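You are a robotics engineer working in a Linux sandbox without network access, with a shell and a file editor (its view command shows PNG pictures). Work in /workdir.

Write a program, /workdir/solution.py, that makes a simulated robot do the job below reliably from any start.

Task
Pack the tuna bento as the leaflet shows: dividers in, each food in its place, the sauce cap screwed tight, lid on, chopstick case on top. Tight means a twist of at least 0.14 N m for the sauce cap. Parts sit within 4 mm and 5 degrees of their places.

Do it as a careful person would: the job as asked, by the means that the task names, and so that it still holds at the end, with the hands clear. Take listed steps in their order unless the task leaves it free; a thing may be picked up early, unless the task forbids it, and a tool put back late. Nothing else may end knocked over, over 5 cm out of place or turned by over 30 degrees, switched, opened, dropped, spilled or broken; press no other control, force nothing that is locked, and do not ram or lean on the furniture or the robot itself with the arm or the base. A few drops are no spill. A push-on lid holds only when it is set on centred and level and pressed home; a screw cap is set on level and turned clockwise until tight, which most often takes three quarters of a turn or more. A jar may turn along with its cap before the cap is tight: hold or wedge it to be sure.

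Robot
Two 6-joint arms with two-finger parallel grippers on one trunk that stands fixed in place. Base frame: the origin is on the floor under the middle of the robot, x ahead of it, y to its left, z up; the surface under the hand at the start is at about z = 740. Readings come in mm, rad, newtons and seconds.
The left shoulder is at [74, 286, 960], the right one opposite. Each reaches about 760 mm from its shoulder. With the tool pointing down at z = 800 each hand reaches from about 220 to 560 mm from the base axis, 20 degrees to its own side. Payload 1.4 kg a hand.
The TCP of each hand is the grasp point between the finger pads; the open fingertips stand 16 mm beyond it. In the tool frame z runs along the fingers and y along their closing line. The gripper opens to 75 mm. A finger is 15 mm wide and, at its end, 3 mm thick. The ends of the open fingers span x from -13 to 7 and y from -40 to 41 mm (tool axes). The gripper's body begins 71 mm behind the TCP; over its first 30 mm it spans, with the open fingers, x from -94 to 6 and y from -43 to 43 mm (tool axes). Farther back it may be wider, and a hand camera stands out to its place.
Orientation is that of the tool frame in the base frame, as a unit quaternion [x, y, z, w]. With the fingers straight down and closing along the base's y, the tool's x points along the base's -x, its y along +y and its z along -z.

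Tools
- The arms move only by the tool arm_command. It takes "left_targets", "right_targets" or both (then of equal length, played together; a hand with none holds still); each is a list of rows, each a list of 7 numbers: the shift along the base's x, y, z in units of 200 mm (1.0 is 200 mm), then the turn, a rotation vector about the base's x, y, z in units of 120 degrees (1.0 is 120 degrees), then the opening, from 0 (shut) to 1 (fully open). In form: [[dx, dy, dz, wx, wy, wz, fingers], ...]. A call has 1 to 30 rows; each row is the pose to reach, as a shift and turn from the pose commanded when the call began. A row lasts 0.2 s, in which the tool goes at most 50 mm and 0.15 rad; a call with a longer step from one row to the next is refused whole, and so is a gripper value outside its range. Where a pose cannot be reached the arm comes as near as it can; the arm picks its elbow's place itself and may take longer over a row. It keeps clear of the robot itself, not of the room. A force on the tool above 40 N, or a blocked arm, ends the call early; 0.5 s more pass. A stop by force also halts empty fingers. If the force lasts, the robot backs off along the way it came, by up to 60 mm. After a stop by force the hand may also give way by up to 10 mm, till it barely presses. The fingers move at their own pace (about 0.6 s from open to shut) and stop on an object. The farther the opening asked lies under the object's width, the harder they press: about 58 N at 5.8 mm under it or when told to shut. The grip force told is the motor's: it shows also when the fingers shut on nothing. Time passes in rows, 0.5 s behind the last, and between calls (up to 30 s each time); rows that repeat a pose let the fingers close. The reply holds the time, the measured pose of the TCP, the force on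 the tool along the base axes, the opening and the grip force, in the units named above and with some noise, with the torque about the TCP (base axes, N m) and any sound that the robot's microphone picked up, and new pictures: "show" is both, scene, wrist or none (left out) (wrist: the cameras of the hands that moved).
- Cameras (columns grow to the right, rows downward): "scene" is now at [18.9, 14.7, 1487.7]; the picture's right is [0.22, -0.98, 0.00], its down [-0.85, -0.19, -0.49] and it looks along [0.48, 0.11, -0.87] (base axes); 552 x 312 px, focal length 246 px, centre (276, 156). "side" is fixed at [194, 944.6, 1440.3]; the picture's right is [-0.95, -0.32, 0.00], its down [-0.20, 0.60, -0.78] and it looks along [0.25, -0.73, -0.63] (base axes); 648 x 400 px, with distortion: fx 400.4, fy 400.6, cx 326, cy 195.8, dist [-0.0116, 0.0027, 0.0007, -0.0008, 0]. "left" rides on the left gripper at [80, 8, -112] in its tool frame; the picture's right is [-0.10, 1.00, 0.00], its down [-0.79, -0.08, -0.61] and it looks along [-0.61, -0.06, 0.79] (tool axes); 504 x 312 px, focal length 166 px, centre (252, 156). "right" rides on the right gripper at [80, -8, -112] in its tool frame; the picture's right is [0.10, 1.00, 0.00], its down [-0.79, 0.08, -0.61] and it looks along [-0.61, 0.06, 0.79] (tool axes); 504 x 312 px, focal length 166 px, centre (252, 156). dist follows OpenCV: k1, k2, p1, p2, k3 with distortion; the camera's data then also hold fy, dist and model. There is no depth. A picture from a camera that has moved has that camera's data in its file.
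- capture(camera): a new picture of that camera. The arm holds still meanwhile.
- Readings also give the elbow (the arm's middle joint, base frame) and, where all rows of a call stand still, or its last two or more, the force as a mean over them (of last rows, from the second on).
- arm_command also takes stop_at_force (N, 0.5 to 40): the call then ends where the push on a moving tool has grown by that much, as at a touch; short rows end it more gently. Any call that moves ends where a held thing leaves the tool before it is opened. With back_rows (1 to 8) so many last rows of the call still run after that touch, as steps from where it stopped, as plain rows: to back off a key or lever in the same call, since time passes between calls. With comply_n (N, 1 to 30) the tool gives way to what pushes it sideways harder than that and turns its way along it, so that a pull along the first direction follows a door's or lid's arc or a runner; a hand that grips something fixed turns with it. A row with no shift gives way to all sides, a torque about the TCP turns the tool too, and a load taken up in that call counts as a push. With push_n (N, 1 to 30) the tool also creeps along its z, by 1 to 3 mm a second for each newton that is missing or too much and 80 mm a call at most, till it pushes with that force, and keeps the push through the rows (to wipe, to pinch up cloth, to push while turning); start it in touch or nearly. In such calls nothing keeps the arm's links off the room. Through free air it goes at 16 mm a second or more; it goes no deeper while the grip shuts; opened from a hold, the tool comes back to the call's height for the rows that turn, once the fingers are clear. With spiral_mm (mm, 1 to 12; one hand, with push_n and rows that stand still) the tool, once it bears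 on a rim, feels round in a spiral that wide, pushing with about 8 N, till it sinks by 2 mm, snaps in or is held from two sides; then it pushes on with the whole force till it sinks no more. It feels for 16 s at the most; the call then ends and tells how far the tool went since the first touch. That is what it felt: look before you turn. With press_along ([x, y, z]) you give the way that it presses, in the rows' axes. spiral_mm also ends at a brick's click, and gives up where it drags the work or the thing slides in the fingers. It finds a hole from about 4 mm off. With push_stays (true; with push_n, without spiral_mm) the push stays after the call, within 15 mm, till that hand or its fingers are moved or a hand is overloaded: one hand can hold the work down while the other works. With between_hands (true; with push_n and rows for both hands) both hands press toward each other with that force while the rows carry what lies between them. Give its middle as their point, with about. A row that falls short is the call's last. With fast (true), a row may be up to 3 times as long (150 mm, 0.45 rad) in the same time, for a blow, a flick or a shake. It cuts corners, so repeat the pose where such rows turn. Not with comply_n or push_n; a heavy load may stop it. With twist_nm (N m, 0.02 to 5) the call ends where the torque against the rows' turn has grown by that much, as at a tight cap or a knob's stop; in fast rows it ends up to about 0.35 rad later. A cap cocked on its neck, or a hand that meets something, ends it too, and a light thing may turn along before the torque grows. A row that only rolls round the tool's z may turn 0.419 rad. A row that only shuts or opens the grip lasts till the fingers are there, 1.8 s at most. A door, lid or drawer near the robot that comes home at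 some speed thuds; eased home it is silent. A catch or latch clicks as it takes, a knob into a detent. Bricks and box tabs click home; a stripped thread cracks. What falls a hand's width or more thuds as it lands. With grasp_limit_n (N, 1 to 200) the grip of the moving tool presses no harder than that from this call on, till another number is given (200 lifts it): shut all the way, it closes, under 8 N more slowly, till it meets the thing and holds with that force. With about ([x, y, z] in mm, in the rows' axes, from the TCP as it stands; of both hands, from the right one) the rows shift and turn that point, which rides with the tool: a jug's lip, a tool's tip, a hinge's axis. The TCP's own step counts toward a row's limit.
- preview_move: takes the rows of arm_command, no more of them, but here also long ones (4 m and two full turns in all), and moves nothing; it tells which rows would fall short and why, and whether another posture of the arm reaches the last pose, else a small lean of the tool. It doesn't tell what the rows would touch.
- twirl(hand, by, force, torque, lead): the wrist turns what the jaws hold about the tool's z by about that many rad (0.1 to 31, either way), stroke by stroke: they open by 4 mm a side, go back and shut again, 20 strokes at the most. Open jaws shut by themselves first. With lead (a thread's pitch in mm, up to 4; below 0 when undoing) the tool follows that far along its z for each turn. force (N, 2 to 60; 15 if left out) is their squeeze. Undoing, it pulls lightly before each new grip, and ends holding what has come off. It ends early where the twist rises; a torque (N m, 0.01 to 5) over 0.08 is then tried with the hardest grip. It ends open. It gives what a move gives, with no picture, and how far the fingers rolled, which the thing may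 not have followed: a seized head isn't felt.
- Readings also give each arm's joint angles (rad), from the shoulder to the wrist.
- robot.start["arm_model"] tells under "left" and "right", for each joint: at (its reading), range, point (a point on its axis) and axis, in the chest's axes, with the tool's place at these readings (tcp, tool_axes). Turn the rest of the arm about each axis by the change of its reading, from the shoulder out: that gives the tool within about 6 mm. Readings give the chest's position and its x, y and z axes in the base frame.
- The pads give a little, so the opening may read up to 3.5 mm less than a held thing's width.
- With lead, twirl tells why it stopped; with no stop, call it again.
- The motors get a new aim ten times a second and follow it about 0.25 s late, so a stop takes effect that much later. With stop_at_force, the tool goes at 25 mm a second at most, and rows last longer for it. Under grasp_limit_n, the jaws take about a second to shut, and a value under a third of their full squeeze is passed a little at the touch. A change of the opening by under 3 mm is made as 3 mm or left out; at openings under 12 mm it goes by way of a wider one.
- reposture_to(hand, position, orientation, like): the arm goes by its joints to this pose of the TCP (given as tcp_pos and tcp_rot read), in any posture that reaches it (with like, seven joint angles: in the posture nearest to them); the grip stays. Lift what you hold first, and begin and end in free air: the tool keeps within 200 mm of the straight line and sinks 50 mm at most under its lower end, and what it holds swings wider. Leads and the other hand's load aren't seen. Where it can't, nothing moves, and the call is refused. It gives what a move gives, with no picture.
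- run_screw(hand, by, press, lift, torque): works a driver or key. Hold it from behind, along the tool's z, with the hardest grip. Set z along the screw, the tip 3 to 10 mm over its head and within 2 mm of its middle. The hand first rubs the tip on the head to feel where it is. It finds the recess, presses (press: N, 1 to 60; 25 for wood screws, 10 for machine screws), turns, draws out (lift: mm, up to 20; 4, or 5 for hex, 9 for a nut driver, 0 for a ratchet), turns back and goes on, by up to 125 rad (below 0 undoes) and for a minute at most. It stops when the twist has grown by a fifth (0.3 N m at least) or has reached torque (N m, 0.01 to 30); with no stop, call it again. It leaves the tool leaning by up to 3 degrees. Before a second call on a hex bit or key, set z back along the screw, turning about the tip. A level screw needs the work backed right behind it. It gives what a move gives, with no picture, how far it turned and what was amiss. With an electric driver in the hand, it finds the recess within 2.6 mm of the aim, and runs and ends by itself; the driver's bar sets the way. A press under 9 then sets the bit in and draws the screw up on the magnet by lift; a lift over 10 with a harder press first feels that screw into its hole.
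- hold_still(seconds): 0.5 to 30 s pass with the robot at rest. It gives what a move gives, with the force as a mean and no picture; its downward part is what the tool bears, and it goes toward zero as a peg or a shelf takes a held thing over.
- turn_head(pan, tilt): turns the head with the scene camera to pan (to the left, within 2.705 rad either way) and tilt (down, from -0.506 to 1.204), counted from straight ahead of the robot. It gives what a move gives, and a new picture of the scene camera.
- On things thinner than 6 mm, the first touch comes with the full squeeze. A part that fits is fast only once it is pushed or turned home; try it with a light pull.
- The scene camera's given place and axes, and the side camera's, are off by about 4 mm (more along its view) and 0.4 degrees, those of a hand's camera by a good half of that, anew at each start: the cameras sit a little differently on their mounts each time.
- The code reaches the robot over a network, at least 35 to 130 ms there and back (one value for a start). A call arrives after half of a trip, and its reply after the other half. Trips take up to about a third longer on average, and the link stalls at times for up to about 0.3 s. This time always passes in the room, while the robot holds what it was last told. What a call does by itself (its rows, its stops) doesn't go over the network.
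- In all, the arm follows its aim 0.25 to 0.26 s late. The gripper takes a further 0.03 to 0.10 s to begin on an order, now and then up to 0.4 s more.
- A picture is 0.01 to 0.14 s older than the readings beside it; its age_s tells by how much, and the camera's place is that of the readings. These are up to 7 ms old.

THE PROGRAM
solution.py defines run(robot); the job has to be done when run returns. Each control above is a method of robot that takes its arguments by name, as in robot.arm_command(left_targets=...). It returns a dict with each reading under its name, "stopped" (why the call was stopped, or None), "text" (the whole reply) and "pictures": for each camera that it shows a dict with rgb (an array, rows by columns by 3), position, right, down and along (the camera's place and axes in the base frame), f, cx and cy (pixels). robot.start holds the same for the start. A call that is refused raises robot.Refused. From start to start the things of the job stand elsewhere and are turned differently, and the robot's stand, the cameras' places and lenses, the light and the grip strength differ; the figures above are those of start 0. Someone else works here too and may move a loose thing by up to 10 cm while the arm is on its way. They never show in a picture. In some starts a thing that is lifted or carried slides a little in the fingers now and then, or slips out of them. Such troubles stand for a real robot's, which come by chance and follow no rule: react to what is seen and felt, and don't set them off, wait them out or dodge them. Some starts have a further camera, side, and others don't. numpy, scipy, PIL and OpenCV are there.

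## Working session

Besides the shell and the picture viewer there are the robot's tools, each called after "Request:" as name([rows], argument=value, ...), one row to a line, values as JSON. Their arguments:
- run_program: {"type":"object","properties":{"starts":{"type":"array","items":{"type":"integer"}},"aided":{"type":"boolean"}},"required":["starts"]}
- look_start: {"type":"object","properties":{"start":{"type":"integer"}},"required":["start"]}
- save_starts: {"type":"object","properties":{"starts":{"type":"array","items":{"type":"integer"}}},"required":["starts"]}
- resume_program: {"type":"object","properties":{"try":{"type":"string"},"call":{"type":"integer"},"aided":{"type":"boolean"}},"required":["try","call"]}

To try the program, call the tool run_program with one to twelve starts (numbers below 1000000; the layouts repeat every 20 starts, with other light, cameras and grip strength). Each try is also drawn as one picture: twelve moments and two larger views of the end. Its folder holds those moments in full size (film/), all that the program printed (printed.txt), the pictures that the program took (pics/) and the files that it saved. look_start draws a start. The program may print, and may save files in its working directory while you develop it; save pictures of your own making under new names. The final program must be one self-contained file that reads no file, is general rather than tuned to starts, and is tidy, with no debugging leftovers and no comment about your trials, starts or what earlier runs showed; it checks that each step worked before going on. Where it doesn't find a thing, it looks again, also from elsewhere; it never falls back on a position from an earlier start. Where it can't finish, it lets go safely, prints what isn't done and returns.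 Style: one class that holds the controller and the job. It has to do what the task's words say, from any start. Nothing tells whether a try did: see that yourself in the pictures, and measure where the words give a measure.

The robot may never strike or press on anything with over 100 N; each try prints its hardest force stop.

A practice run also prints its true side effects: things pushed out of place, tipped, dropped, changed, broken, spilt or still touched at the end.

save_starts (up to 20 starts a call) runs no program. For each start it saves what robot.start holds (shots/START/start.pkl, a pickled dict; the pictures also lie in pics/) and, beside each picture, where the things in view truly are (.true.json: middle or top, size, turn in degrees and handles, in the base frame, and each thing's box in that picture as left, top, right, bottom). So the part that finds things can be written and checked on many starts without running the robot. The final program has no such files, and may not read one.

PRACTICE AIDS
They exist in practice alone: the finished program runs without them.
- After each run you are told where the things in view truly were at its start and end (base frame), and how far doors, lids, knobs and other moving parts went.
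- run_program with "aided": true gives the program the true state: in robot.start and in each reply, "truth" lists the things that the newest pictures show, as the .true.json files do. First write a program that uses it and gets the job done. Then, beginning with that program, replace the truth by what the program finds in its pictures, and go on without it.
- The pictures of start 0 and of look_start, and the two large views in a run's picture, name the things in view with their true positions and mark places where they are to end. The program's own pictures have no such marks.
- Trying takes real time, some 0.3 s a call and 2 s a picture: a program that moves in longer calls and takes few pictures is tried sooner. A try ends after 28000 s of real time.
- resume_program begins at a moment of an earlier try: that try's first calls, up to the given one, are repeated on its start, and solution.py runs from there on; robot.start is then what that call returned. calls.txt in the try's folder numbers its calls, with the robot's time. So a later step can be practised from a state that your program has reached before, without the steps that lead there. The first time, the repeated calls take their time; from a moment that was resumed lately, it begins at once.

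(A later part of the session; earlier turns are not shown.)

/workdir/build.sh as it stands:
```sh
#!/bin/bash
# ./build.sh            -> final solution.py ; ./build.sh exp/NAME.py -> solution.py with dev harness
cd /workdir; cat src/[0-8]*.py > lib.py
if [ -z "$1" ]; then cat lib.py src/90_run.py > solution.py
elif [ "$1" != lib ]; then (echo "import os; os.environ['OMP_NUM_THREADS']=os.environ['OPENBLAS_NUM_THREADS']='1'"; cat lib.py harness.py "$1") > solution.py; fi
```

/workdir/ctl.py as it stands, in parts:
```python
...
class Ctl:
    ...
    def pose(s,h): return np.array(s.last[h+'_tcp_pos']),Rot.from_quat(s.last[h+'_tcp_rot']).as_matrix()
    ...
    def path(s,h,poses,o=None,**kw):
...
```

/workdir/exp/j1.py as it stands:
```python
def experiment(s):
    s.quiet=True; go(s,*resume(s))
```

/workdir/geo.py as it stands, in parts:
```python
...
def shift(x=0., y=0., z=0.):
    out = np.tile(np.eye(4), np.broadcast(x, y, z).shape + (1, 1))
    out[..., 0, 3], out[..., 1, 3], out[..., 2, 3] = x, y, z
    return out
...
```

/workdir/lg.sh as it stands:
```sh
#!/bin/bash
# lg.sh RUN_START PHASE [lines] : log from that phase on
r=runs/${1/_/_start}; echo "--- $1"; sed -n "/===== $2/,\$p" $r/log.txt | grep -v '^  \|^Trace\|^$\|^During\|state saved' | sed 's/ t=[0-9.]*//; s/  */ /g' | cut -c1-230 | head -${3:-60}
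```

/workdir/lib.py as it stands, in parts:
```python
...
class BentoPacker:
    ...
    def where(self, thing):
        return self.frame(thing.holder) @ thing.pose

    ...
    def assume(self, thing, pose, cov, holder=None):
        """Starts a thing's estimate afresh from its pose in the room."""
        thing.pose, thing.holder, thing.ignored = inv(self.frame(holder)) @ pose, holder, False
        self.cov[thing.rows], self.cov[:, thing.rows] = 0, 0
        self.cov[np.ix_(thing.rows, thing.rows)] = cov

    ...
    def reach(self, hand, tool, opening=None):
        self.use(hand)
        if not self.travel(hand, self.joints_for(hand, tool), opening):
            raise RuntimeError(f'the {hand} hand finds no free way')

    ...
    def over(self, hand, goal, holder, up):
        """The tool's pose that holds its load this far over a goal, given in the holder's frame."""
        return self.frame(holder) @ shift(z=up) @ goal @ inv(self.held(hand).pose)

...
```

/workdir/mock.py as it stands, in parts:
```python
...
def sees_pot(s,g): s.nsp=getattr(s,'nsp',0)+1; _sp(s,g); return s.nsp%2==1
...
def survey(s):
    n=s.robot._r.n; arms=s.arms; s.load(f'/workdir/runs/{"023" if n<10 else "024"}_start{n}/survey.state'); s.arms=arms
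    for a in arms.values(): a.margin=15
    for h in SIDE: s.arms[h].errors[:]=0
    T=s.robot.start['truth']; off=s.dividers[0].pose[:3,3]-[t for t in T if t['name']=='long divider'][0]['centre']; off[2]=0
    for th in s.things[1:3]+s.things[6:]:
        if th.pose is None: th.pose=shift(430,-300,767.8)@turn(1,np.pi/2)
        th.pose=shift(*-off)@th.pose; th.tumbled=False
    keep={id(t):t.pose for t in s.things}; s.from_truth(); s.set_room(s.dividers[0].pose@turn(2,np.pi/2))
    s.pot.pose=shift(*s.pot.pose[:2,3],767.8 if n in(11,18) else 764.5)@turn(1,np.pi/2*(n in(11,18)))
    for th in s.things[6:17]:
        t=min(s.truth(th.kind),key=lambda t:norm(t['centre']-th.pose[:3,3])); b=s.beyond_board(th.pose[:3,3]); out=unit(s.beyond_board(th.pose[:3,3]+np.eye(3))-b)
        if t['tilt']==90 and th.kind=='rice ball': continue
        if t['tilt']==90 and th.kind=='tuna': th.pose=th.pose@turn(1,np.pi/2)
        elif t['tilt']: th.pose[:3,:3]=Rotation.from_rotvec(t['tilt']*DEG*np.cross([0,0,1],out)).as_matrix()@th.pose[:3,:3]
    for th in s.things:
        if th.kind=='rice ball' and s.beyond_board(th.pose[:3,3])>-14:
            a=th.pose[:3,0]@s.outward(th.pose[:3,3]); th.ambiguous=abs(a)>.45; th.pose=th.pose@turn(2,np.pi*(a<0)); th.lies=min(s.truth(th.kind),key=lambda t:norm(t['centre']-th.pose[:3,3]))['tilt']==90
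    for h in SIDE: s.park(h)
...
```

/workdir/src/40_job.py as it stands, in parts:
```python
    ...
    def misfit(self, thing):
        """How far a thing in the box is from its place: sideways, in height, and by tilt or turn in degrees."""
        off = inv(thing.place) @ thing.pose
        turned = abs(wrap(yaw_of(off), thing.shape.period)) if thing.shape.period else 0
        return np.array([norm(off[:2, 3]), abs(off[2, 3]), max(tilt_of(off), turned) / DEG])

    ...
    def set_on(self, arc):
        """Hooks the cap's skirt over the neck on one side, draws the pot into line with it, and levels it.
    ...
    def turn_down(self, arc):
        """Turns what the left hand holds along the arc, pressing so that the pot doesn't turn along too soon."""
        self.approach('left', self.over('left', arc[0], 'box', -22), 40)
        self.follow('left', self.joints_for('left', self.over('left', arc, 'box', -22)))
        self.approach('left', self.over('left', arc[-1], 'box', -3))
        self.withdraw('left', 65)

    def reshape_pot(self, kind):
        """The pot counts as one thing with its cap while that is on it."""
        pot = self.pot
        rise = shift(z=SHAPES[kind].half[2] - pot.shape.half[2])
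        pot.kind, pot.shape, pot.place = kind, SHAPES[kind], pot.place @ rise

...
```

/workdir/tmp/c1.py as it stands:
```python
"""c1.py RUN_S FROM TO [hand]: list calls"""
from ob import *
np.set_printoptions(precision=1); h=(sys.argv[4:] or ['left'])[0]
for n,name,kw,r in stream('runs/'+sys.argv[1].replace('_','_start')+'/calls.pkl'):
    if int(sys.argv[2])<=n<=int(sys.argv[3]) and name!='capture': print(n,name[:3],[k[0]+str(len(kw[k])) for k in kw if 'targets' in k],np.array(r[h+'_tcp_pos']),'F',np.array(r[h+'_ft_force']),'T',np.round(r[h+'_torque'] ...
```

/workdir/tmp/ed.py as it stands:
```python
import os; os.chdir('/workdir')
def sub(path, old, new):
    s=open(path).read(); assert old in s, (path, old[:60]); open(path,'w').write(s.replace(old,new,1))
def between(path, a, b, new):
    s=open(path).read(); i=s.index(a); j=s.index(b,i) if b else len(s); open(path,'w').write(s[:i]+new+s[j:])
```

```bash
cd /workdir && ./lg.sh 041_15 rice 14 | cut -c1-180; ./lg.sh 041_15 cap 70 | cut -c1-200
```

```text
--- 041_15
[0] ===== rice
[0] PICK rice ball left [704.8 21.4 754.5] tilt 0 tool tilt 50 askew 9 open 51/31 cost 6.3/9.0 -> [429.5 -19.2 767.6] yaw 90 tilt 9
[19] GAUGE rice ball 30.2 31.0 [0]
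[19] grasp miss [-1. 0.8 -0.2 0.4 -0.1 0.3] width 29.0 force 4.9
[28] PICK rice ball left [438.3 167.6 764.5] tilt 0 tool tilt 0 askew 0 open 51/31 cost 0.2/2.1 -> [429.5 -19.2 764.5] yaw 130 tilt 0
[39] GAUGE rice ball 30.9 31.0 [0]
[39] grasp miss [-1.3 -0.1 -0.2 0.2 -0.1 0.2] width 30.4 force 2.2
[47] PICK rice ball left [439.6 172.6 764.5] tilt 0 tool tilt 0 askew 0 open 68/48 cost 0.2/1.6 -> [461.1 565.6 774.1] yaw 121 tilt 0
[57] grasp miss [-1.2 0.5 1.2 -0.2 -0.2 0.1] width 45.8 force 6.6
[71] release [-0.8 0. 3.1 -0.2 0.4 0.2] width 45.8 true [4. 0. 2.] yaw 0 tilt 1
[75] OFF rice ball [ 4.2 -1. 0. ] yaw -1.1 tilt 0.0 true [ 3. -1. 0.] yaw 0 tilt 0
[77] OFF rice ball [ 4.3 -0.9 0. ] yaw -1.3 tilt 0.0 true [ 3. -1. 0.] yaw 0 tilt 0
[77] PICK rice ball left [462.6 561.2 774.1] tilt 0 tool tilt 0 askew 0 open 56/48 cost 1.5/2.4 -> [461.2 565.4 774.1] yaw 121 tilt 0
[90] grasp miss [-0. -0.2 -0.6 0.1 0. 0.2] width 46.2 force 3.4
--- 041_15
[408] ===== cap
[408] PICK cap left [ 327.9 -128.1 753.1] tilt 24 tool tilt 17 askew 0 open 59/39 cost 0.4/1.5 -> [479.4 366.3 793.4] yaw 121 tilt 0
[415] grasp miss [ 1.1 -0.9 1.8 0.2 -0.3 -0.2] width 37.8 force 44.8
[420] SEES POT True [-79. 44.1 -3. ] -0.04 0.57
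[435] TURN cap 18 [ 1. -1.8 -0.5] [ 0.9 -1.8 -2.4] F11 [-1.4 -1.8 0.1] F-2
[438] see pot box FAILED -0.61 0.29
[438] see pot box FAILED -0.40 0.39
[438] see pot box FAILED -0.22 0.34
[438] SEES POT True [-37.9 49.8 -2.9] 0.11 0.66
cap: no hand can take the pot
[453] setback 1
[458] look for pot [451.4 400.7 774.2] 30 from 454 0.00 
[464] table views
[491] look for pot [273.7 413.7 758.5] 30 from 486 0.00 
[491] table views
cap: the pot is not to be found
[512] setback 2
[512] table views
[534] table views
[560] see pot FAILED 0.83 0.28
[560] see pot FAILED 0.72 0.33
[560] see pot FAILED 0.54 0.37
[560] see pot FAILED 0.58 0.30
[560] see pot FAILED 0.47 0.23
[560] see pot FAILED 0.60 0.27
[560] see pot FAILED 0.48 0.28
[560] see pot FAILED 0.60 0.31
[560] see pot FAILED 0.48 0.29
[560] see pot FAILED 0.60 0.25
[560] see pot FAILED 0.47 0.31
[560] see pot FAILED 0.58 0.29
[560] see pot FAILED 0.49 0.40
[560] see pot FAILED 0.57 0.37
[560] see pot FAILED 0.49 0.24
[560] see pot FAILED 0.55 0.38
[560] see pot FAILED 0.51 0.23
[560] see pot FAILED 0.55 0.27
[560] see pot FAILED 0.52 0.21
[560] see pot FAILED 0.56 0.35
[560] see pot FAILED 0.51 0.32
[560] see pot FAILED 0.55 0.31
[560] see pot FAILED 0.51 0.33
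[560] see pot FAILED 0.55 0.36
[560] see pot FAILED 0.56 0.29
[560] see pot FAILED 0.47 0.31
[560] look for pot [279.1 -78.1 758.1] 30 from 556 0.15 tilt 90
cap: the pot is not to be found
[560] setback 3
[561] table views
[588] look for pot [276. 202.6 755. ] 30 from 583 0.00 
[592] look for pot [276.3 260.9 754.6] 30 from 588 0.00 
[592] table views
cap: the pot is not to be found
[615] setback 4
[615] table views
KeyError: 'too many sweeps'
```

View /workdir/runs/041_start15/film.png

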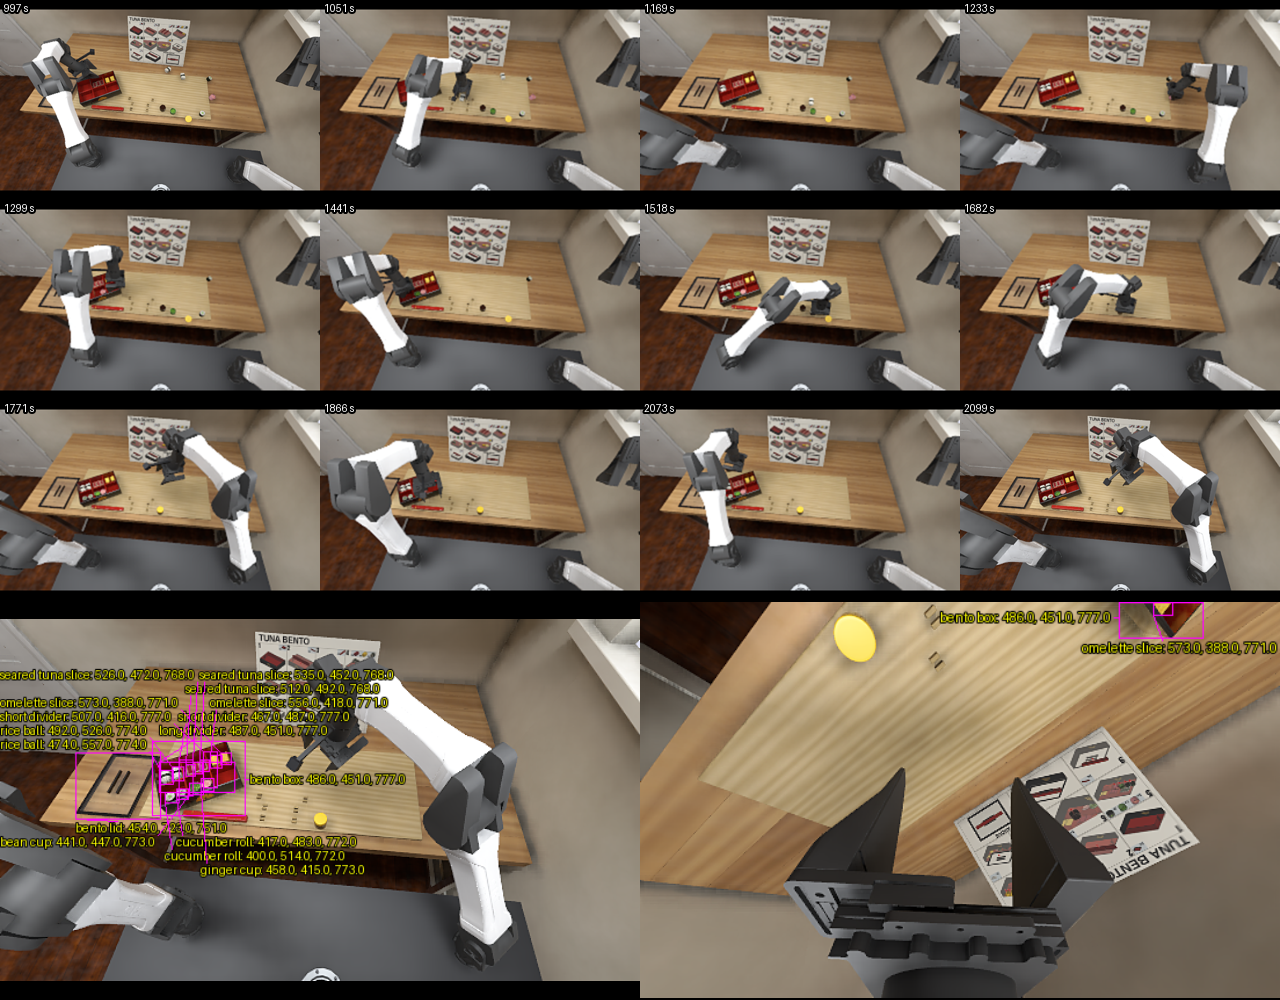

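```bash
cd /workdir && python tmp/c1.py 041_15 420 455 left | cut -c1-150; sed -n '/def close_pot/,/def cap_came_off/p' src/40_job.py; ls shots | head -30; ls shots/1 shots/1/pics | head -20; df -h /workdir | tail -1
```

```text
421 arm ['l17'] [487.  356.9 857.8] F [-6.2  0.3  0.1] T [0.04, 0.09, 0.07] w 37.8 q6 1.04
422 arm ['l9'] [477.4 363.  833.3] F [ 7.1  0.2 -0.9] T [0.05, 0.09, 0.09] w 37.8 q6 1.00
424 arm ['l3'] [475.9 363.4 826.7] F [ 0.1 -1.2  2.7] T [0.01, 0.09, 0.07] w 37.8 q6 1.00
425 arm ['l3'] [474.9 362.8 822.4] F [-1.  -0.9  2.8] T [0.04, 0.03, -0.02] w 37.8 q6 1.01
426 arm ['l3'] [476.7 363.3 822.6] F [ 0.6 -0.9  2.6] T [0.07, 0.13, -0.05] w 37.8 q6 1.01
427 arm ['l1'] [476.7 363.3 822.8] F [ 0.1 -1.2  1.4] T [0.08, 0.04, -0.01] w 37.8 q6 1.01
429 arm ['l5'] [476.8 362.7 818.4] F [ 0.7 -0.5  2.3] T [-0.02, 0.06, 0.02] w 37.8 q6 1.00
430 arm ['l5'] [482.1 359.9 817.4] F [-6.6 -0.9  0.6] T [-0.02, -0.05, -0.03] w 38.1 q6 1.01
431 arm ['l23'] [488.6 358.1 812.5] F [-7.  -0.5  1.8] T [-0.04, -0.08, -0.04] w 38.1 q6 1.04
432 arm ['l5'] [489.  358.1 810.6] F [-0.9  1.6 11.4] T [0.01, 0.02, -0.02] w 38.1 q6 1.04
433 arm ['l20'] [501.5 365.3 811. ] F [-1.4  0.3  7.9] T [-0.04, -0.02, 0.14] w 38.1 q6 -0.59
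434 arm ['l4'] [490.8 361.4 813.7] F [ 1.5  1.  -3.1] T [0.03, -0.06, 0.01] w 38.1 q6 -0.59
435 arm ['l8'] [487.1 360.5 877.7] F [-0.1  0.6 -4.2] T [0.08, -0.05, 0.05] w 38.1 q6 -0.59
436 arm ['l30'] [470.8 357.8 881. ] F [ 9.3  1.  -0.5] T [-0.06, -0.06, -0.04] w 38.1 q6 1.22
437 arm ['l13'] [475.5 378.6 879.7] F [ 4.6  0.9 -0.6] T [-0.05, -0.07, -0.06] w 38.1 q6 1.80
439 arm ['l30'] [401.1 128.4 846.3] F [ 1.6 -0.5  0.3] T [0.08, 0.0, 0.06] w 38.1 q6 -0.14
440 arm ['l17'] [359.1  30.5 825. ] F [0.8 0.2 1. ] T [0.1, 0.01, 0.02] w 38.1 q6 -1.03
442 arm ['l7'] [359.2  31.9 799.4] F [ 0.  0. 13.] T [0.1, 0.31, 0.03] w 38.1 q6 -1.04
443 arm ['l3'] [358.9  32.1 798.5] F [-2.2  1.2 22. ] T [0.03, 0.42, -0.02] w 38.1 q6 -1.04
444 arm ['l3'] [358.6  31.7 798.4] F [-1.6  0.4 12.6] T [0.05, 0.24, -0.04] w 38.1 q6 -1.04
445 arm ['l3'] [359.2  32.  798.3] F [-2.3  0.9 21.5] T [0.05, 0.42, -0.01] w 38.1 q6 -1.04
446 arm ['l3'] [359.   32.1 798.1] F [-0.8  1.2 14.7] T [0.03, 0.27, 0.01] w 38.1 q6 -1.04
447 arm ['l3'] [359.3  32.1 798. ] F [-1.   1.4 27.6] T [0.08, 0.5, 0.02] w 38.1 q6 -1.04
448 arm ['l3'] [359.1  32.2 798.1] F [-0.3  1.1 14.4] T [0.06, 0.23, 0.01] w 38.1 q6 -1.04
449 arm ['l1'] [359.2  31.5 800.6] F [ 1.2 -0.9  5.9] T [0.0, 0.1, 0.0] w 38.1 q6 -1.04
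450 arm ['l8'] [359.5  32.4 798.6] F [ 0.6 -0.9 18.1] T [0.19, 0.4, -0.05] w 38.1 q6 -1.04
451 arm ['l3'] [358.9  33.1 769. ] F [0.2 0.2 1.8] T [0.1, 0.01, 0.06] w 58.1 q6 -1.04
452 arm ['l7'] [359.3  33.8 827.2] F [-0.8 -0.8 -3.6] T [0.01, -0.09, 0.04] w 58.1 q6 -1.04
454 arm ['l7'] [359.3  35.6 882. ] F [-0.6 -0.4 -3. ] T [0.0, -0.07, 0.05] w 58.1 q6 -1.04
455 arm ['l14'] [366.5 362.9 819.5] F [ 0.5 -1.5  1.6] T [-0.09, 0.04, 0.1] w 74.9 q6 -1.70
    def close_pot(self):
        """Fetches the cap and turns it onto the pot's thread.  It has caught once the pot comes up with it."""
        cap, pot = self.cap, self.pot
        cap.place = shift(z=19.3) @ pot.place
        if self.fetch(cap) is None:
            return
        arc = self.stroke(cap.place)
        if self.sees_pot(arc[0]):
            self.capping = pot.seated = self.misfit(pot)[0] < 14
            if pot.seated:
                self.turn_down(self.set_on(arc))
        elif self.capping:
            self.reshape_pot('closed pot')
            self.assume(pot, self.where(cap) @ shift(z=-12), self.cov[np.ix_(cap.rows, cap.rows)], 'left')
            cap.pose, cap.holder, cap.ignored = None, None, True
            self.capping = pot.seated = False
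            self.reach('left', self.over('left', shift(z=-12) @ arc[0], 'box', 45))
            self.turn_down(shift(z=-12) @ arc)
        else:
            pot.doubtful = True

    def cap_came_off(self):
0
1
10
11
12
13
14
15
16
17
18
19
2
3
4
5
6
7
8
9
shots/1:
pics
start.pkl

shots/1/pics:
000_left.json
000_left.png
000_left.true.json
000_right.json
000_right.png
000_right.true.json
000_scene.json
000_scene.png
000_scene.true.json
000_side.json
000_side.png
000_side.true.json
/dev/vda        252G  2.9G   79G   4% /
```

```bash
cd /workdir && python - <<'E'
import sys; sys.path.insert(0,'tmp')
from ed import *
between('src/40_job.py',"        if self.sees_pot(arc[0]):\n","    def cap_came_off",'''        seen = self.sees_pot(arc[0])
        if seen and self.misfit(pot)[0] < 14:
            self.capping = True
            self.turn_down(self.set_on(arc))
        elif self.capping:
            self.reshape_pot('closed pot')
            self.assume(pot, self.where(cap) @ shift(z=-12), self.cov[np.ix_(cap.rows, cap.rows)], 'left')
            cap.pose, cap.holder, cap.ignored = None, None, True
            self.capping = pot.seated = False
            if not seen:
                self.reach('left', self.over('left', shift(z=-12) @ arc[0], 'box', 45))
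                self.turn_down(shift(z=-12) @ arc)
        else:
            pot.doubtful = True

''')
sub('mock.py',"    s.pot.pose=shift(","    s.cap.pose=shift(*s.cap.pose[:2,3],754.8)\n    s.pot.pose=shift(")
E
./build.sh exp/j1.py; (python mock.py 15 > tmp/mock15.txt 2>&1 &) ; python mock.py 6 > tmp/mock6.txt 2>&1; sleep 15; tail -n 3 tmp/mock15.txt tmp/mock6.txt; free -m
```

```text
==> tmp/mock15.txt <==
[741] t=1305 state saved case
[741] t=1305 done case  real 60 cpu 60
   sim 1305 s, cpu 60 s

==> tmp/mock6.txt <==
[754] t=1310 state saved case
[754] t=1310 done case  real 63 cpu 63
   sim 1310 s, cpu 63 s
               total        used        free      shared  buff/cache   available
Mem:            3984         338        3525          13         342        3646
Swap:              0           0           0
```

Request:
run_program(starts=[101,106,107,108,109,112,115,119], aided=true)

```text
start 101: the program ran to its end; ended at 1692 s after 968 calls; force stops 0; side effects: bento tuna1 broken; picture: runs/042_start101/film.png
truly, at the start (base frame, mm): bento box middle [482.0, 255.0, 777.0], turned 80.0 degrees; long divider middle [343.0, 170.0, 767.0], turned -90.0 degrees; bento lid middle [364.0, 567.0, 761.0], turned -178.0 degrees; short divider middle [305.0, 170.0, 767.0], turned -90.0 degrees; short divider middle [267.0, 170.0, 767.0], turned -90.0 degrees; rice ball middle [608.0, -26.0, 754.0], turned 62.0 degrees; omelette slice middle [510.0, -155.0, 761.0], turned -90.0 degrees; cucumber roll middle [329.0, -116.0, 762.0], turned -41.0 degrees; rice ball middle [589.0, -168.0, 754.0], turned 172.0 degrees; omelette slice middle [396.0, -182.0, 761.0], turned -70.0 degrees; cucumber roll middle [460.0, -284.0,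 757.0], turned 36.0 degrees; seared tuna slice middle [306.0, -287.0, 753.0], turned 54.0 degrees; seared tuna slice middle [430.0, -115.0, 758.0], turned -90.0 degrees; seared tuna slice middle [456.0, -175.0, 758.0], turned -3.0 degrees; bean cup middle [322.0, -199.0, 763.0], turned -81.0 degrees; ginger cup middle [280.0, -23.0, 763.0], turned -59.0 degrees
truly, at the end (base frame, mm): bento box middle [460.0, 305.0, 777.0], turned 90.0 degrees; long divider middle [461.0, 306.0, 777.0], turned -90.0 degrees; bento lid middle [459.0, 306.0, 810.0], turned -90.0 degrees; short divider middle [461.0, 347.0, 777.0], turned 0.0 degrees; short divider middle [461.0, 265.0, 777.0], turned 0.0 degrees; rice ball middle [418.0, 209.0, 774.0], turned 90.0 degrees; omelette slice middle [417.0, 404.0, 771.0], turned -90.0 degrees; cucumber roll middle [502.0, 209.0, 772.0], turned 3.0 degrees; rice ball middle [418.0, 245.0, 774.0], turned 90.0 degrees; omelette slice middle [417.0, 368.0, 771.0], turned -90.0 degrees; cucumber roll middle [504.0, 245.0, 772.0], turned 58.0 degrees; seared tuna slice middle [418.0, 330.0, 768.0], turned 90.0 degrees; seared tuna slice middle [418.0, 281.0, 768.0], turned -90.0 degrees; seared tuna slice middle [417.0, 305.0, 768.0], turned 90.0 degrees; bean cup middle [504.0, 289.0, 773.0], turned -129.0 degrees; ginger cup middle [504.0, 325.0, 773.0], turned 167.0 degrees
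[968] t=1691 done case  real 1863 cpu 82

start 106: the program ran to its end; ended at 1935 s after 1171 calls; force stops 1, the hardest at 40 N; side effects: bento roll1 broken; picture: runs/042_start106/film.png
truly, at the start (base frame, mm): bento box middle [565.0, 139.0, 777.0], turned -91.0 degrees; long divider middle [438.0, 140.0, 767.0], turned -91.0 degrees; bento lid middle [603.0, 519.0, 761.0], turned 32.0 degrees; short divider middle [400.0, 140.0, 767.0], turned -91.0 degrees; short divider middle [362.0, 141.0, 767.0], turned -91.0 degrees; rice ball middle [677.0, -285.0, 760.0], turned -68.0 degrees; omelette slice middle [497.0, -279.0, 761.0], turned -54.0 degrees; cucumber roll middle [488.0, -115.0, 762.0], turned -118.0 degrees; rice ball middle [694.0, 53.0, 754.0], turned 68.0 degrees; omelette slice middle [603.0, -273.0, 761.0], turned 148.0 degrees; cucumber roll middle [309.0, -259.0, 755.0], turned 85.0 degrees; seared tuna slice middle [501.0, -53.0, 758.0], turned -125.0 degrees; seared tuna slice middle [614.0, -195.0, 758.0], turned 66.0 degrees; seared tuna slice middle [546.0, -171.0, 758.0], turned -4.0 degrees; bean cup middle [358.0, -192.0, 763.0], turned -67.0 degrees; ginger cup middle [400.0, -262.0, 763.0], turned -169.0 degrees
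truly, at the end (base frame, mm): bento box middle [465.0, 421.0, 777.0], turned -75.0 degrees; long divider middle [465.0, 421.0, 777.0], turned -75.0 degrees; bento lid middle [464.0, 422.0, 810.0], turned 105.0 degrees; short divider middle [456.0, 461.0, 777.0], turned 15.0 degrees; short divider middle [476.0, 383.0, 777.0], turned 15.0 degrees; rice ball middle [490.0, 493.0, 774.0], turned 105.0 degrees; omelette slice middle [522.0, 369.0, 771.0], turned -75.0 degrees; cucumber roll middle [407.0, 470.0, 772.0], turned -150.0 degrees; rice ball middle [481.0, 527.0, 774.0], turned 105.0 degrees; omelette slice middle [530.0, 337.0, 771.0], turned 105.0 degrees; cucumber roll middle [399.0, 506.0, 772.0], turned -136.0 degrees; seared tuna slice middle [498.0, 455.0, 768.0], turned 101.0 degrees; seared tuna slice middle [506.0, 431.0, 768.0], turned 104.0 degrees; seared tuna slice middle [511.0, 409.0, 768.0], turned -74.0 degrees; bean cup middle [420.0, 429.0, 773.0], turned -115.0 degrees; ginger cup middle [428.0, 392.0, 773.0], turned -156.0 degrees
[1171] t=1935 done case  real 2081 cpu 106

start 107: the program ran to its end; ended at 1758 s after 1111 calls; force stops 0; side effects: none; picture: runs/042_start107/film.png
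truly, at the start (base frame, mm): bento box middle [541.0, 205.0, 777.0], turned 71.0 degrees; long divider middle [386.0, 221.0, 767.0], turned -89.0 degrees; bento lid middle [442.0, 655.0, 761.0], turned -97.0 degrees; short divider middle [348.0, 221.0, 767.0], turned -89.0 degrees; short divider middle [310.0, 220.0, 767.0], turned -89.0 degrees; rice ball middle [538.0, -6.0, 764.0], turned 19.0 degrees; omelette slice middle [490.0, -179.0, 761.0], turned -167.0 degrees; cucumber roll middle [328.0, -101.0, 762.0], turned 112.0 degrees; rice ball middle [644.0, 12.0, 755.0], turned -162.0 degrees; omelette slice middle [440.0, -184.0, 761.0], turned 24.0 degrees; cucumber roll middle [294.0, -26.0, 762.0], turned 102.0 degrees; seared tuna slice middle [401.0, -62.0, 758.0], turned -88.0 degrees; seared tuna slice middle [469.0, -58.0, 758.0], turned -69.0 degrees; seared tuna slice middle [478.0, -122.0, 758.0], turned -89.0 degrees; bean cup middle [596.0, -231.0, 758.0], turned -122.0 degrees; ginger cup middle [373.0, -214.0, 763.0], turned 157.0 degrees
truly, at the end (base frame, mm): bento box middle [501.0, 268.0, 777.0], turned 91.0 degrees; long divider middle [501.0, 267.0, 777.0], turned -89.0 degrees; bento lid middle [501.0, 267.0, 810.0], turned 91.0 degrees; short divider middle [500.0, 308.0, 777.0], turned 1.0 degrees; short divider middle [502.0, 227.0, 777.0], turned 1.0 degrees; rice ball middle [460.0, 169.0, 774.0], turned 91.0 degrees; omelette slice middle [454.0, 363.0, 771.0], turned 91.0 degrees; cucumber roll middle [545.0, 206.0, 772.0], turned -8.0 degrees; rice ball middle [458.0, 206.0, 774.0], turned -89.0 degrees; omelette slice middle [457.0, 329.0, 771.0], turned 91.0 degrees; cucumber roll middle [547.0, 171.0, 772.0],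 turned -62.0 degrees; seared tuna slice middle [460.0, 244.0, 768.0], turned -89.0 degrees; seared tuna slice middle [457.0, 291.0, 768.0], turned 91.0 degrees; seared tuna slice middle [457.0, 267.0, 768.0], turned 91.0 degrees; bean cup middle [543.0, 249.0, 773.0], turned -179.0 degrees; ginger cup middle [545.0, 288.0, 773.0], turned 172.0 degrees
[1111] t=1758 done case  real 1934 cpu 92

start 108: the program ran to its end; ended at 2019 s after 1192 calls; force stops 0; side effects: none; picture: runs/042_start108/film.png
truly, at the start (base frame, mm): bento box middle [614.0, 114.0, 775.0], turned -171.0 degrees; long divider middle [443.0, 120.0, 767.0], turned -90.0 degrees; bento lid middle [503.0, 538.0, 761.0], turned 150.0 degrees; short divider middle [405.0, 120.0, 767.0], turned -90.0 degrees; short divider middle [367.0, 120.0, 767.0], turned -90.0 degrees; rice ball middle [701.0, -94.0, 754.0], turned 81.0 degrees; omelette slice middle [610.0, -205.0, 761.0], turned -90.0 degrees; cucumber roll middle [356.0, -77.0, 762.0], turned -100.0 degrees; rice ball middle [704.0, -297.0, 754.0], turned 11.0 degrees; omelette slice middle [579.0, -286.0, 761.0], turned 30.0 degrees; cucumber roll middle [380.0, -11.0, 762.0], turned -110.0 degrees; seared tuna slice middle [444.0, -332.0, 754.0], turned 123.0 degrees; seared tuna slice middle [550.0, -157.0, 758.0], turned 51.0 degrees; seared tuna slice middle [526.0, -294.0, 758.0], turned 21.0 degrees; bean cup middle [532.0, -59.0, 763.0], turned -96.0 degrees; ginger cup middle [321.0, 9.0, 757.0], turned -8.0 degrees
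truly, at the end (base frame, mm): bento box middle [472.0, 402.0, 777.0], turned -76.0 degrees; long divider middle [472.0, 402.0, 777.0], turned -76.0 degrees; bento lid middle [473.0, 401.0, 810.0], turned -76.0 degrees; short divider middle [462.0, 441.0, 777.0], turned 14.0 degrees; short divider middle [482.0, 362.0, 777.0], turned 14.0 degrees; rice ball middle [490.0, 507.0, 774.0], turned -76.0 degrees; omelette slice middle [529.0, 350.0, 771.0], turned -76.0 degrees; cucumber roll middle [416.0, 452.0, 772.0], turned -71.0 degrees; rice ball middle [498.0, 474.0, 774.0], turned 104.0 degrees; omelette slice middle [536.0, 318.0, 771.0], turned 104.0 degrees; cucumber roll middle [406.0, 486.0, 772.0], turned -110.0 degrees; seared tuna slice middle [518.0, 390.0, 768.0], turned 104.0 degrees; seared tuna slice middle [507.0, 434.0, 768.0], turned -76.0 degrees; seared tuna slice middle [512.0, 412.0, 768.0], turned -75.0 degrees; bean cup middle [427.0, 410.0, 773.0], turned -22.0 degrees; ginger cup middle [434.0, 374.0, 773.0], turned 93.0 degrees
[1192] t=2019 done case  real 2225 cpu 115

start 109: the program ran to its end; ended at 1928 s after 1213 calls; force stops 0; side effects: none; picture: runs/042_start109/film.png
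truly, at the start (base frame, mm): bento box middle [594.0, 48.0, 777.0], turned 93.0 degrees; long divider middle [443.0, 20.0, 767.0], turned -90.0 degrees; bento lid middle [535.0, 408.0, 761.0], turned 70.0 degrees; short divider middle [405.0, 20.0, 767.0], turned -90.0 degrees; short divider middle [367.0, 20.0, 767.0], turned -90.0 degrees; rice ball middle [703.0, -304.0, 754.0], turned 133.0 degrees; omelette slice middle [610.0, -305.0, 761.0], turned -90.0 degrees; cucumber roll middle [367.0, -351.0, 762.0], turned -24.0 degrees; rice ball middle [558.0, -446.0, 755.0], turned -78.0 degrees; omelette slice middle [610.0, -365.0, 761.0], turned -90.0 degrees; cucumber roll middle [363.0, -148.0, 762.0], turned -31.0 degrees; seared tuna slice middle [439.0, -235.0, 758.0], turned 55.0 degrees; seared tuna slice middle [595.0, -262.0, 758.0], turned -70.0 degrees; seared tuna slice middle [531.0, -348.0, 758.0], turned -28.0 degrees; bean cup middle [657.0, -435.0, 758.0], turned 76.0 degrees; ginger cup middle [364.0, -214.0, 763.0], turned 103.0 degrees
truly, at the end (base frame, mm): bento box middle [481.0, 303.0, 777.0], turned 91.0 degrees; long divider middle [482.0, 303.0, 777.0], turned -89.0 degrees; bento lid middle [480.0, 303.0, 810.0], turned 91.0 degrees; short divider middle [481.0, 344.0, 777.0], turned 1.0 degrees; short divider middle [483.0, 263.0, 777.0], turned 1.0 degrees; rice ball middle [440.0, 240.0, 774.0], turned 91.0 degrees; omelette slice middle [435.0, 366.0, 771.0], turned 91.0 degrees; cucumber roll middle [525.0, 243.0, 772.0], turned -44.0 degrees; rice ball middle [440.0, 204.0, 774.0], turned 91.0 degrees; omelette slice middle [435.0, 399.0, 771.0], turned -89.0 degrees; cucumber roll middle [527.0, 207.0, 772.0],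 turned -1.0 degrees; seared tuna slice middle [438.0, 277.0, 768.0], turned -89.0 degrees; seared tuna slice middle [438.0, 325.0, 768.0], turned 91.0 degrees; seared tuna slice middle [438.0, 302.0, 768.0], turned -89.0 degrees; bean cup middle [526.0, 286.0, 773.0], turned -53.0 degrees; ginger cup middle [523.0, 321.0, 773.0], turned -16.0 degrees
[1213] t=1928 done case  real 2087 cpu 102

start 112: the program ran to its end; ended at 2058 s after 1199 calls; force stops 0; side effects: bento egg1 broken; picture: runs/042_start112/film.png
truly, at the start (base frame, mm): bento box middle [570.0, 120.0, 777.0], turned -90.0 degrees; long divider middle [443.0, 120.0, 767.0], turned -90.0 degrees; bento lid middle [555.0, 468.0, 761.0], turned 12.0 degrees; short divider middle [405.0, 120.0, 767.0], turned -90.0 degrees; short divider middle [367.0, 120.0, 767.0], turned -90.0 degrees; rice ball middle [685.0, -145.0, 760.0], turned -133.0 degrees; omelette slice middle [597.0, -209.0, 761.0], turned 122.0 degrees; cucumber roll middle [325.0, 71.0, 757.0], turned 162.0 degrees; rice ball middle [686.0, -312.0, 754.0], turned -4.0 degrees; omelette slice middle [653.0, -246.0, 761.0], turned -180.0 degrees; cucumber roll middle [450.0, -139.0, 762.0], turned -90.0 degrees; seared tuna slice middle [356.0, -44.0, 758.0], turned -120.0 degrees; seared tuna slice middle [500.0, -194.0, 758.0], turned 51.0 degrees; seared tuna slice middle [507.0, -300.0, 758.0], turned 5.0 degrees; bean cup middle [452.0, -302.0, 763.0], turned -126.0 degrees; ginger cup middle [520.0, -86.0, 763.0], turned -64.0 degrees
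truly, at the end (base frame, mm): bento box middle [468.0, 403.0, 777.0], turned -75.0 degrees; long divider middle [469.0, 403.0, 777.0], turned -75.0 degrees; bento lid middle [469.0, 402.0, 810.0], turned -75.0 degrees; short divider middle [459.0, 441.0, 777.0], turned 15.0 degrees; short divider middle [479.0, 364.0, 777.0], turned 15.0 degrees; rice ball middle [484.0, 508.0, 774.0], turned -74.0 degrees; omelette slice middle [527.0, 352.0, 771.0], turned 105.0 degrees; cucumber roll middle [403.0, 486.0, 772.0], turned 48.0 degrees; rice ball middle [493.0, 473.0, 774.0], turned -75.0 degrees; omelette slice middle [535.0, 320.0, 771.0], turned -75.0 degrees; cucumber roll middle [411.0, 452.0, 772.0], turned -105.0 degrees; seared tuna slice middle [503.0, 436.0, 768.0], turned -75.0 degrees; seared tuna slice middle [515.0, 390.0, 768.0], turned -75.0 degrees; seared tuna slice middle [511.0, 413.0, 768.0], turned 105.0 degrees; bean cup middle [423.0, 409.0, 773.0], turned -122.0 degrees; ginger cup middle [432.0, 373.0, 773.0], turned -138.0 degrees
[1199] t=2058 done case  real 2302 cpu 121

start 115: the program ran to its end; ended at 2393 s after 1356 calls; force stops 0; side effects: none; picture: runs/042_start115/film.png
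truly, at the start (base frame, mm): bento box middle [570.0, 170.0, 777.0], turned -90.0 degrees; long divider middle [443.0, 170.0, 767.0], turned -90.0 degrees; bento lid middle [532.0, 579.0, 761.0], turned -32.0 degrees; short divider middle [405.0, 170.0, 767.0], turned -90.0 degrees; short divider middle [367.0, 170.0, 767.0], turned -90.0 degrees; rice ball middle [710.0, 12.0, 754.0], turned -135.0 degrees; omelette slice middle [593.0, -149.0, 761.0], turned -170.0 degrees; cucumber roll middle [649.0, -283.0, 757.0], turned -47.0 degrees; rice ball middle [648.0, -96.0, 764.0], turned -79.0 degrees; omelette slice middle [646.0, -177.0, 761.0], turned -81.0 degrees; cucumber roll middle [370.0, -213.0, 762.0], turned -108.0 degrees; seared tuna slice middle [452.0, -145.0, 758.0], turned 156.0 degrees; seared tuna slice middle [530.0, -115.0, 758.0], turned -90.0 degrees; seared tuna slice middle [555.0, -233.0, 758.0], turned -143.0 degrees; bean cup middle [368.0, -38.0, 763.0], turned -59.0 degrees; ginger cup middle [495.0, -288.0, 757.0], turned 17.0 degrees
truly, at the end (base frame, mm): bento box middle [493.0, 457.0, 777.0], turned -60.0 degrees; long divider middle [494.0, 457.0, 777.0], turned -60.0 degrees; bento lid middle [492.0, 458.0, 810.0], turned -60.0 degrees; short divider middle [474.0, 492.0, 777.0], turned 30.0 degrees; short divider middle [515.0, 422.0, 777.0], turned 30.0 degrees; rice ball middle [480.0, 563.0, 774.0], turned -60.0 degrees; omelette slice middle [565.0, 424.0, 771.0], turned 120.0 degrees; cucumber roll middle [426.0, 490.0, 772.0], turned -100.0 degrees; rice ball middle [499.0, 534.0, 774.0], turned 120.0 degrees; omelette slice middle [578.0, 394.0, 771.0], turned 120.0 degrees; cucumber roll middle [409.0,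 521.0, 772.0], turned -134.0 degrees; seared tuna slice middle [518.0, 499.0, 768.0], turned 120.0 degrees; seared tuna slice middle [543.0, 458.0, 768.0], turned 120.0 degrees; seared tuna slice middle [530.0, 480.0, 768.0], turned -60.0 degrees; bean cup middle [448.0, 452.0, 773.0], turned -74.0 degrees; ginger cup middle [466.0, 419.0, 773.0], turned 166.0 degrees
[1356] t=2393 done case  real 2378 cpu 129

start 119: the program ran to its end; ended at 2140 s after 1291 calls; force stops 0; side effects: none; picture: runs/042_start119/film.png
truly, at the start (base frame, mm): bento box middle [530.0, 31.0, 777.0], turned -103.0 degrees; long divider middle [393.0, 20.0, 767.0], turned -90.0 degrees; bento lid middle [517.0, 400.0, 761.0], turned -47.0 degrees; short divider middle [355.0, 20.0, 767.0], turned -90.0 degrees; short divider middle [317.0, 20.0, 767.0], turned -90.0 degrees; rice ball middle [627.0, -202.0, 763.0], turned 118.0 degrees; omelette slice middle [534.0, -299.0, 761.0], turned -84.0 degrees; cucumber roll middle [327.0, -154.0, 762.0], turned -73.0 degrees; rice ball middle [512.0, -448.0, 755.0], turned -71.0 degrees; omelette slice middle [560.0, -365.0, 761.0], turned -90.0 degrees; cucumber roll middle [446.0, -152.0, 762.0], turned 128.0 degrees; seared tuna slice middle [480.0, -205.0, 758.0], turned -90.0 degrees; seared tuna slice middle [444.0, -260.0, 758.0], turned 95.0 degrees; seared tuna slice middle [450.0, -347.0, 758.0], turned 157.0 degrees; bean cup middle [400.0, -305.0, 763.0], turned -90.0 degrees; ginger cup middle [400.0, -370.0, 763.0], turned -90.0 degrees
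truly, at the end (base frame, mm): bento box middle [493.0, 319.0, 777.0], turned -90.0 degrees; long divider middle [493.0, 319.0, 777.0], turned -90.0 degrees; bento lid middle [494.0, 318.0, 810.0], turned 90.0 degrees; short divider middle [493.0, 360.0, 777.0], turned 0.0 degrees; short divider middle [493.0, 279.0, 777.0], turned 0.0 degrees; rice ball middle [534.0, 418.0, 774.0], turned 90.0 degrees; omelette slice middle [535.0, 254.0, 771.0], turned -90.0 degrees; cucumber roll middle [451.0, 415.0, 772.0], turned 2.0 degrees; rice ball middle [535.0, 383.0, 774.0], turned 90.0 degrees; omelette slice middle [538.0, 221.0, 771.0], turned -89.0 degrees; cucumber roll middle [450.0, 380.0, 772.0], turned 135.0 degrees; seared tuna slice middle [537.0, 341.0, 768.0], turned 90.0 degrees; seared tuna slice middle [536.0, 296.0, 768.0], turned 90.0 degrees; seared tuna slice middle [536.0, 319.0, 768.0], turned 90.0 degrees; bean cup middle [449.0, 337.0, 773.0], turned -90.0 degrees; ginger cup middle [449.0, 300.0, 773.0], turned -164.0 degrees
[1291] t=2140 done case  real 2375 cpu 97
```

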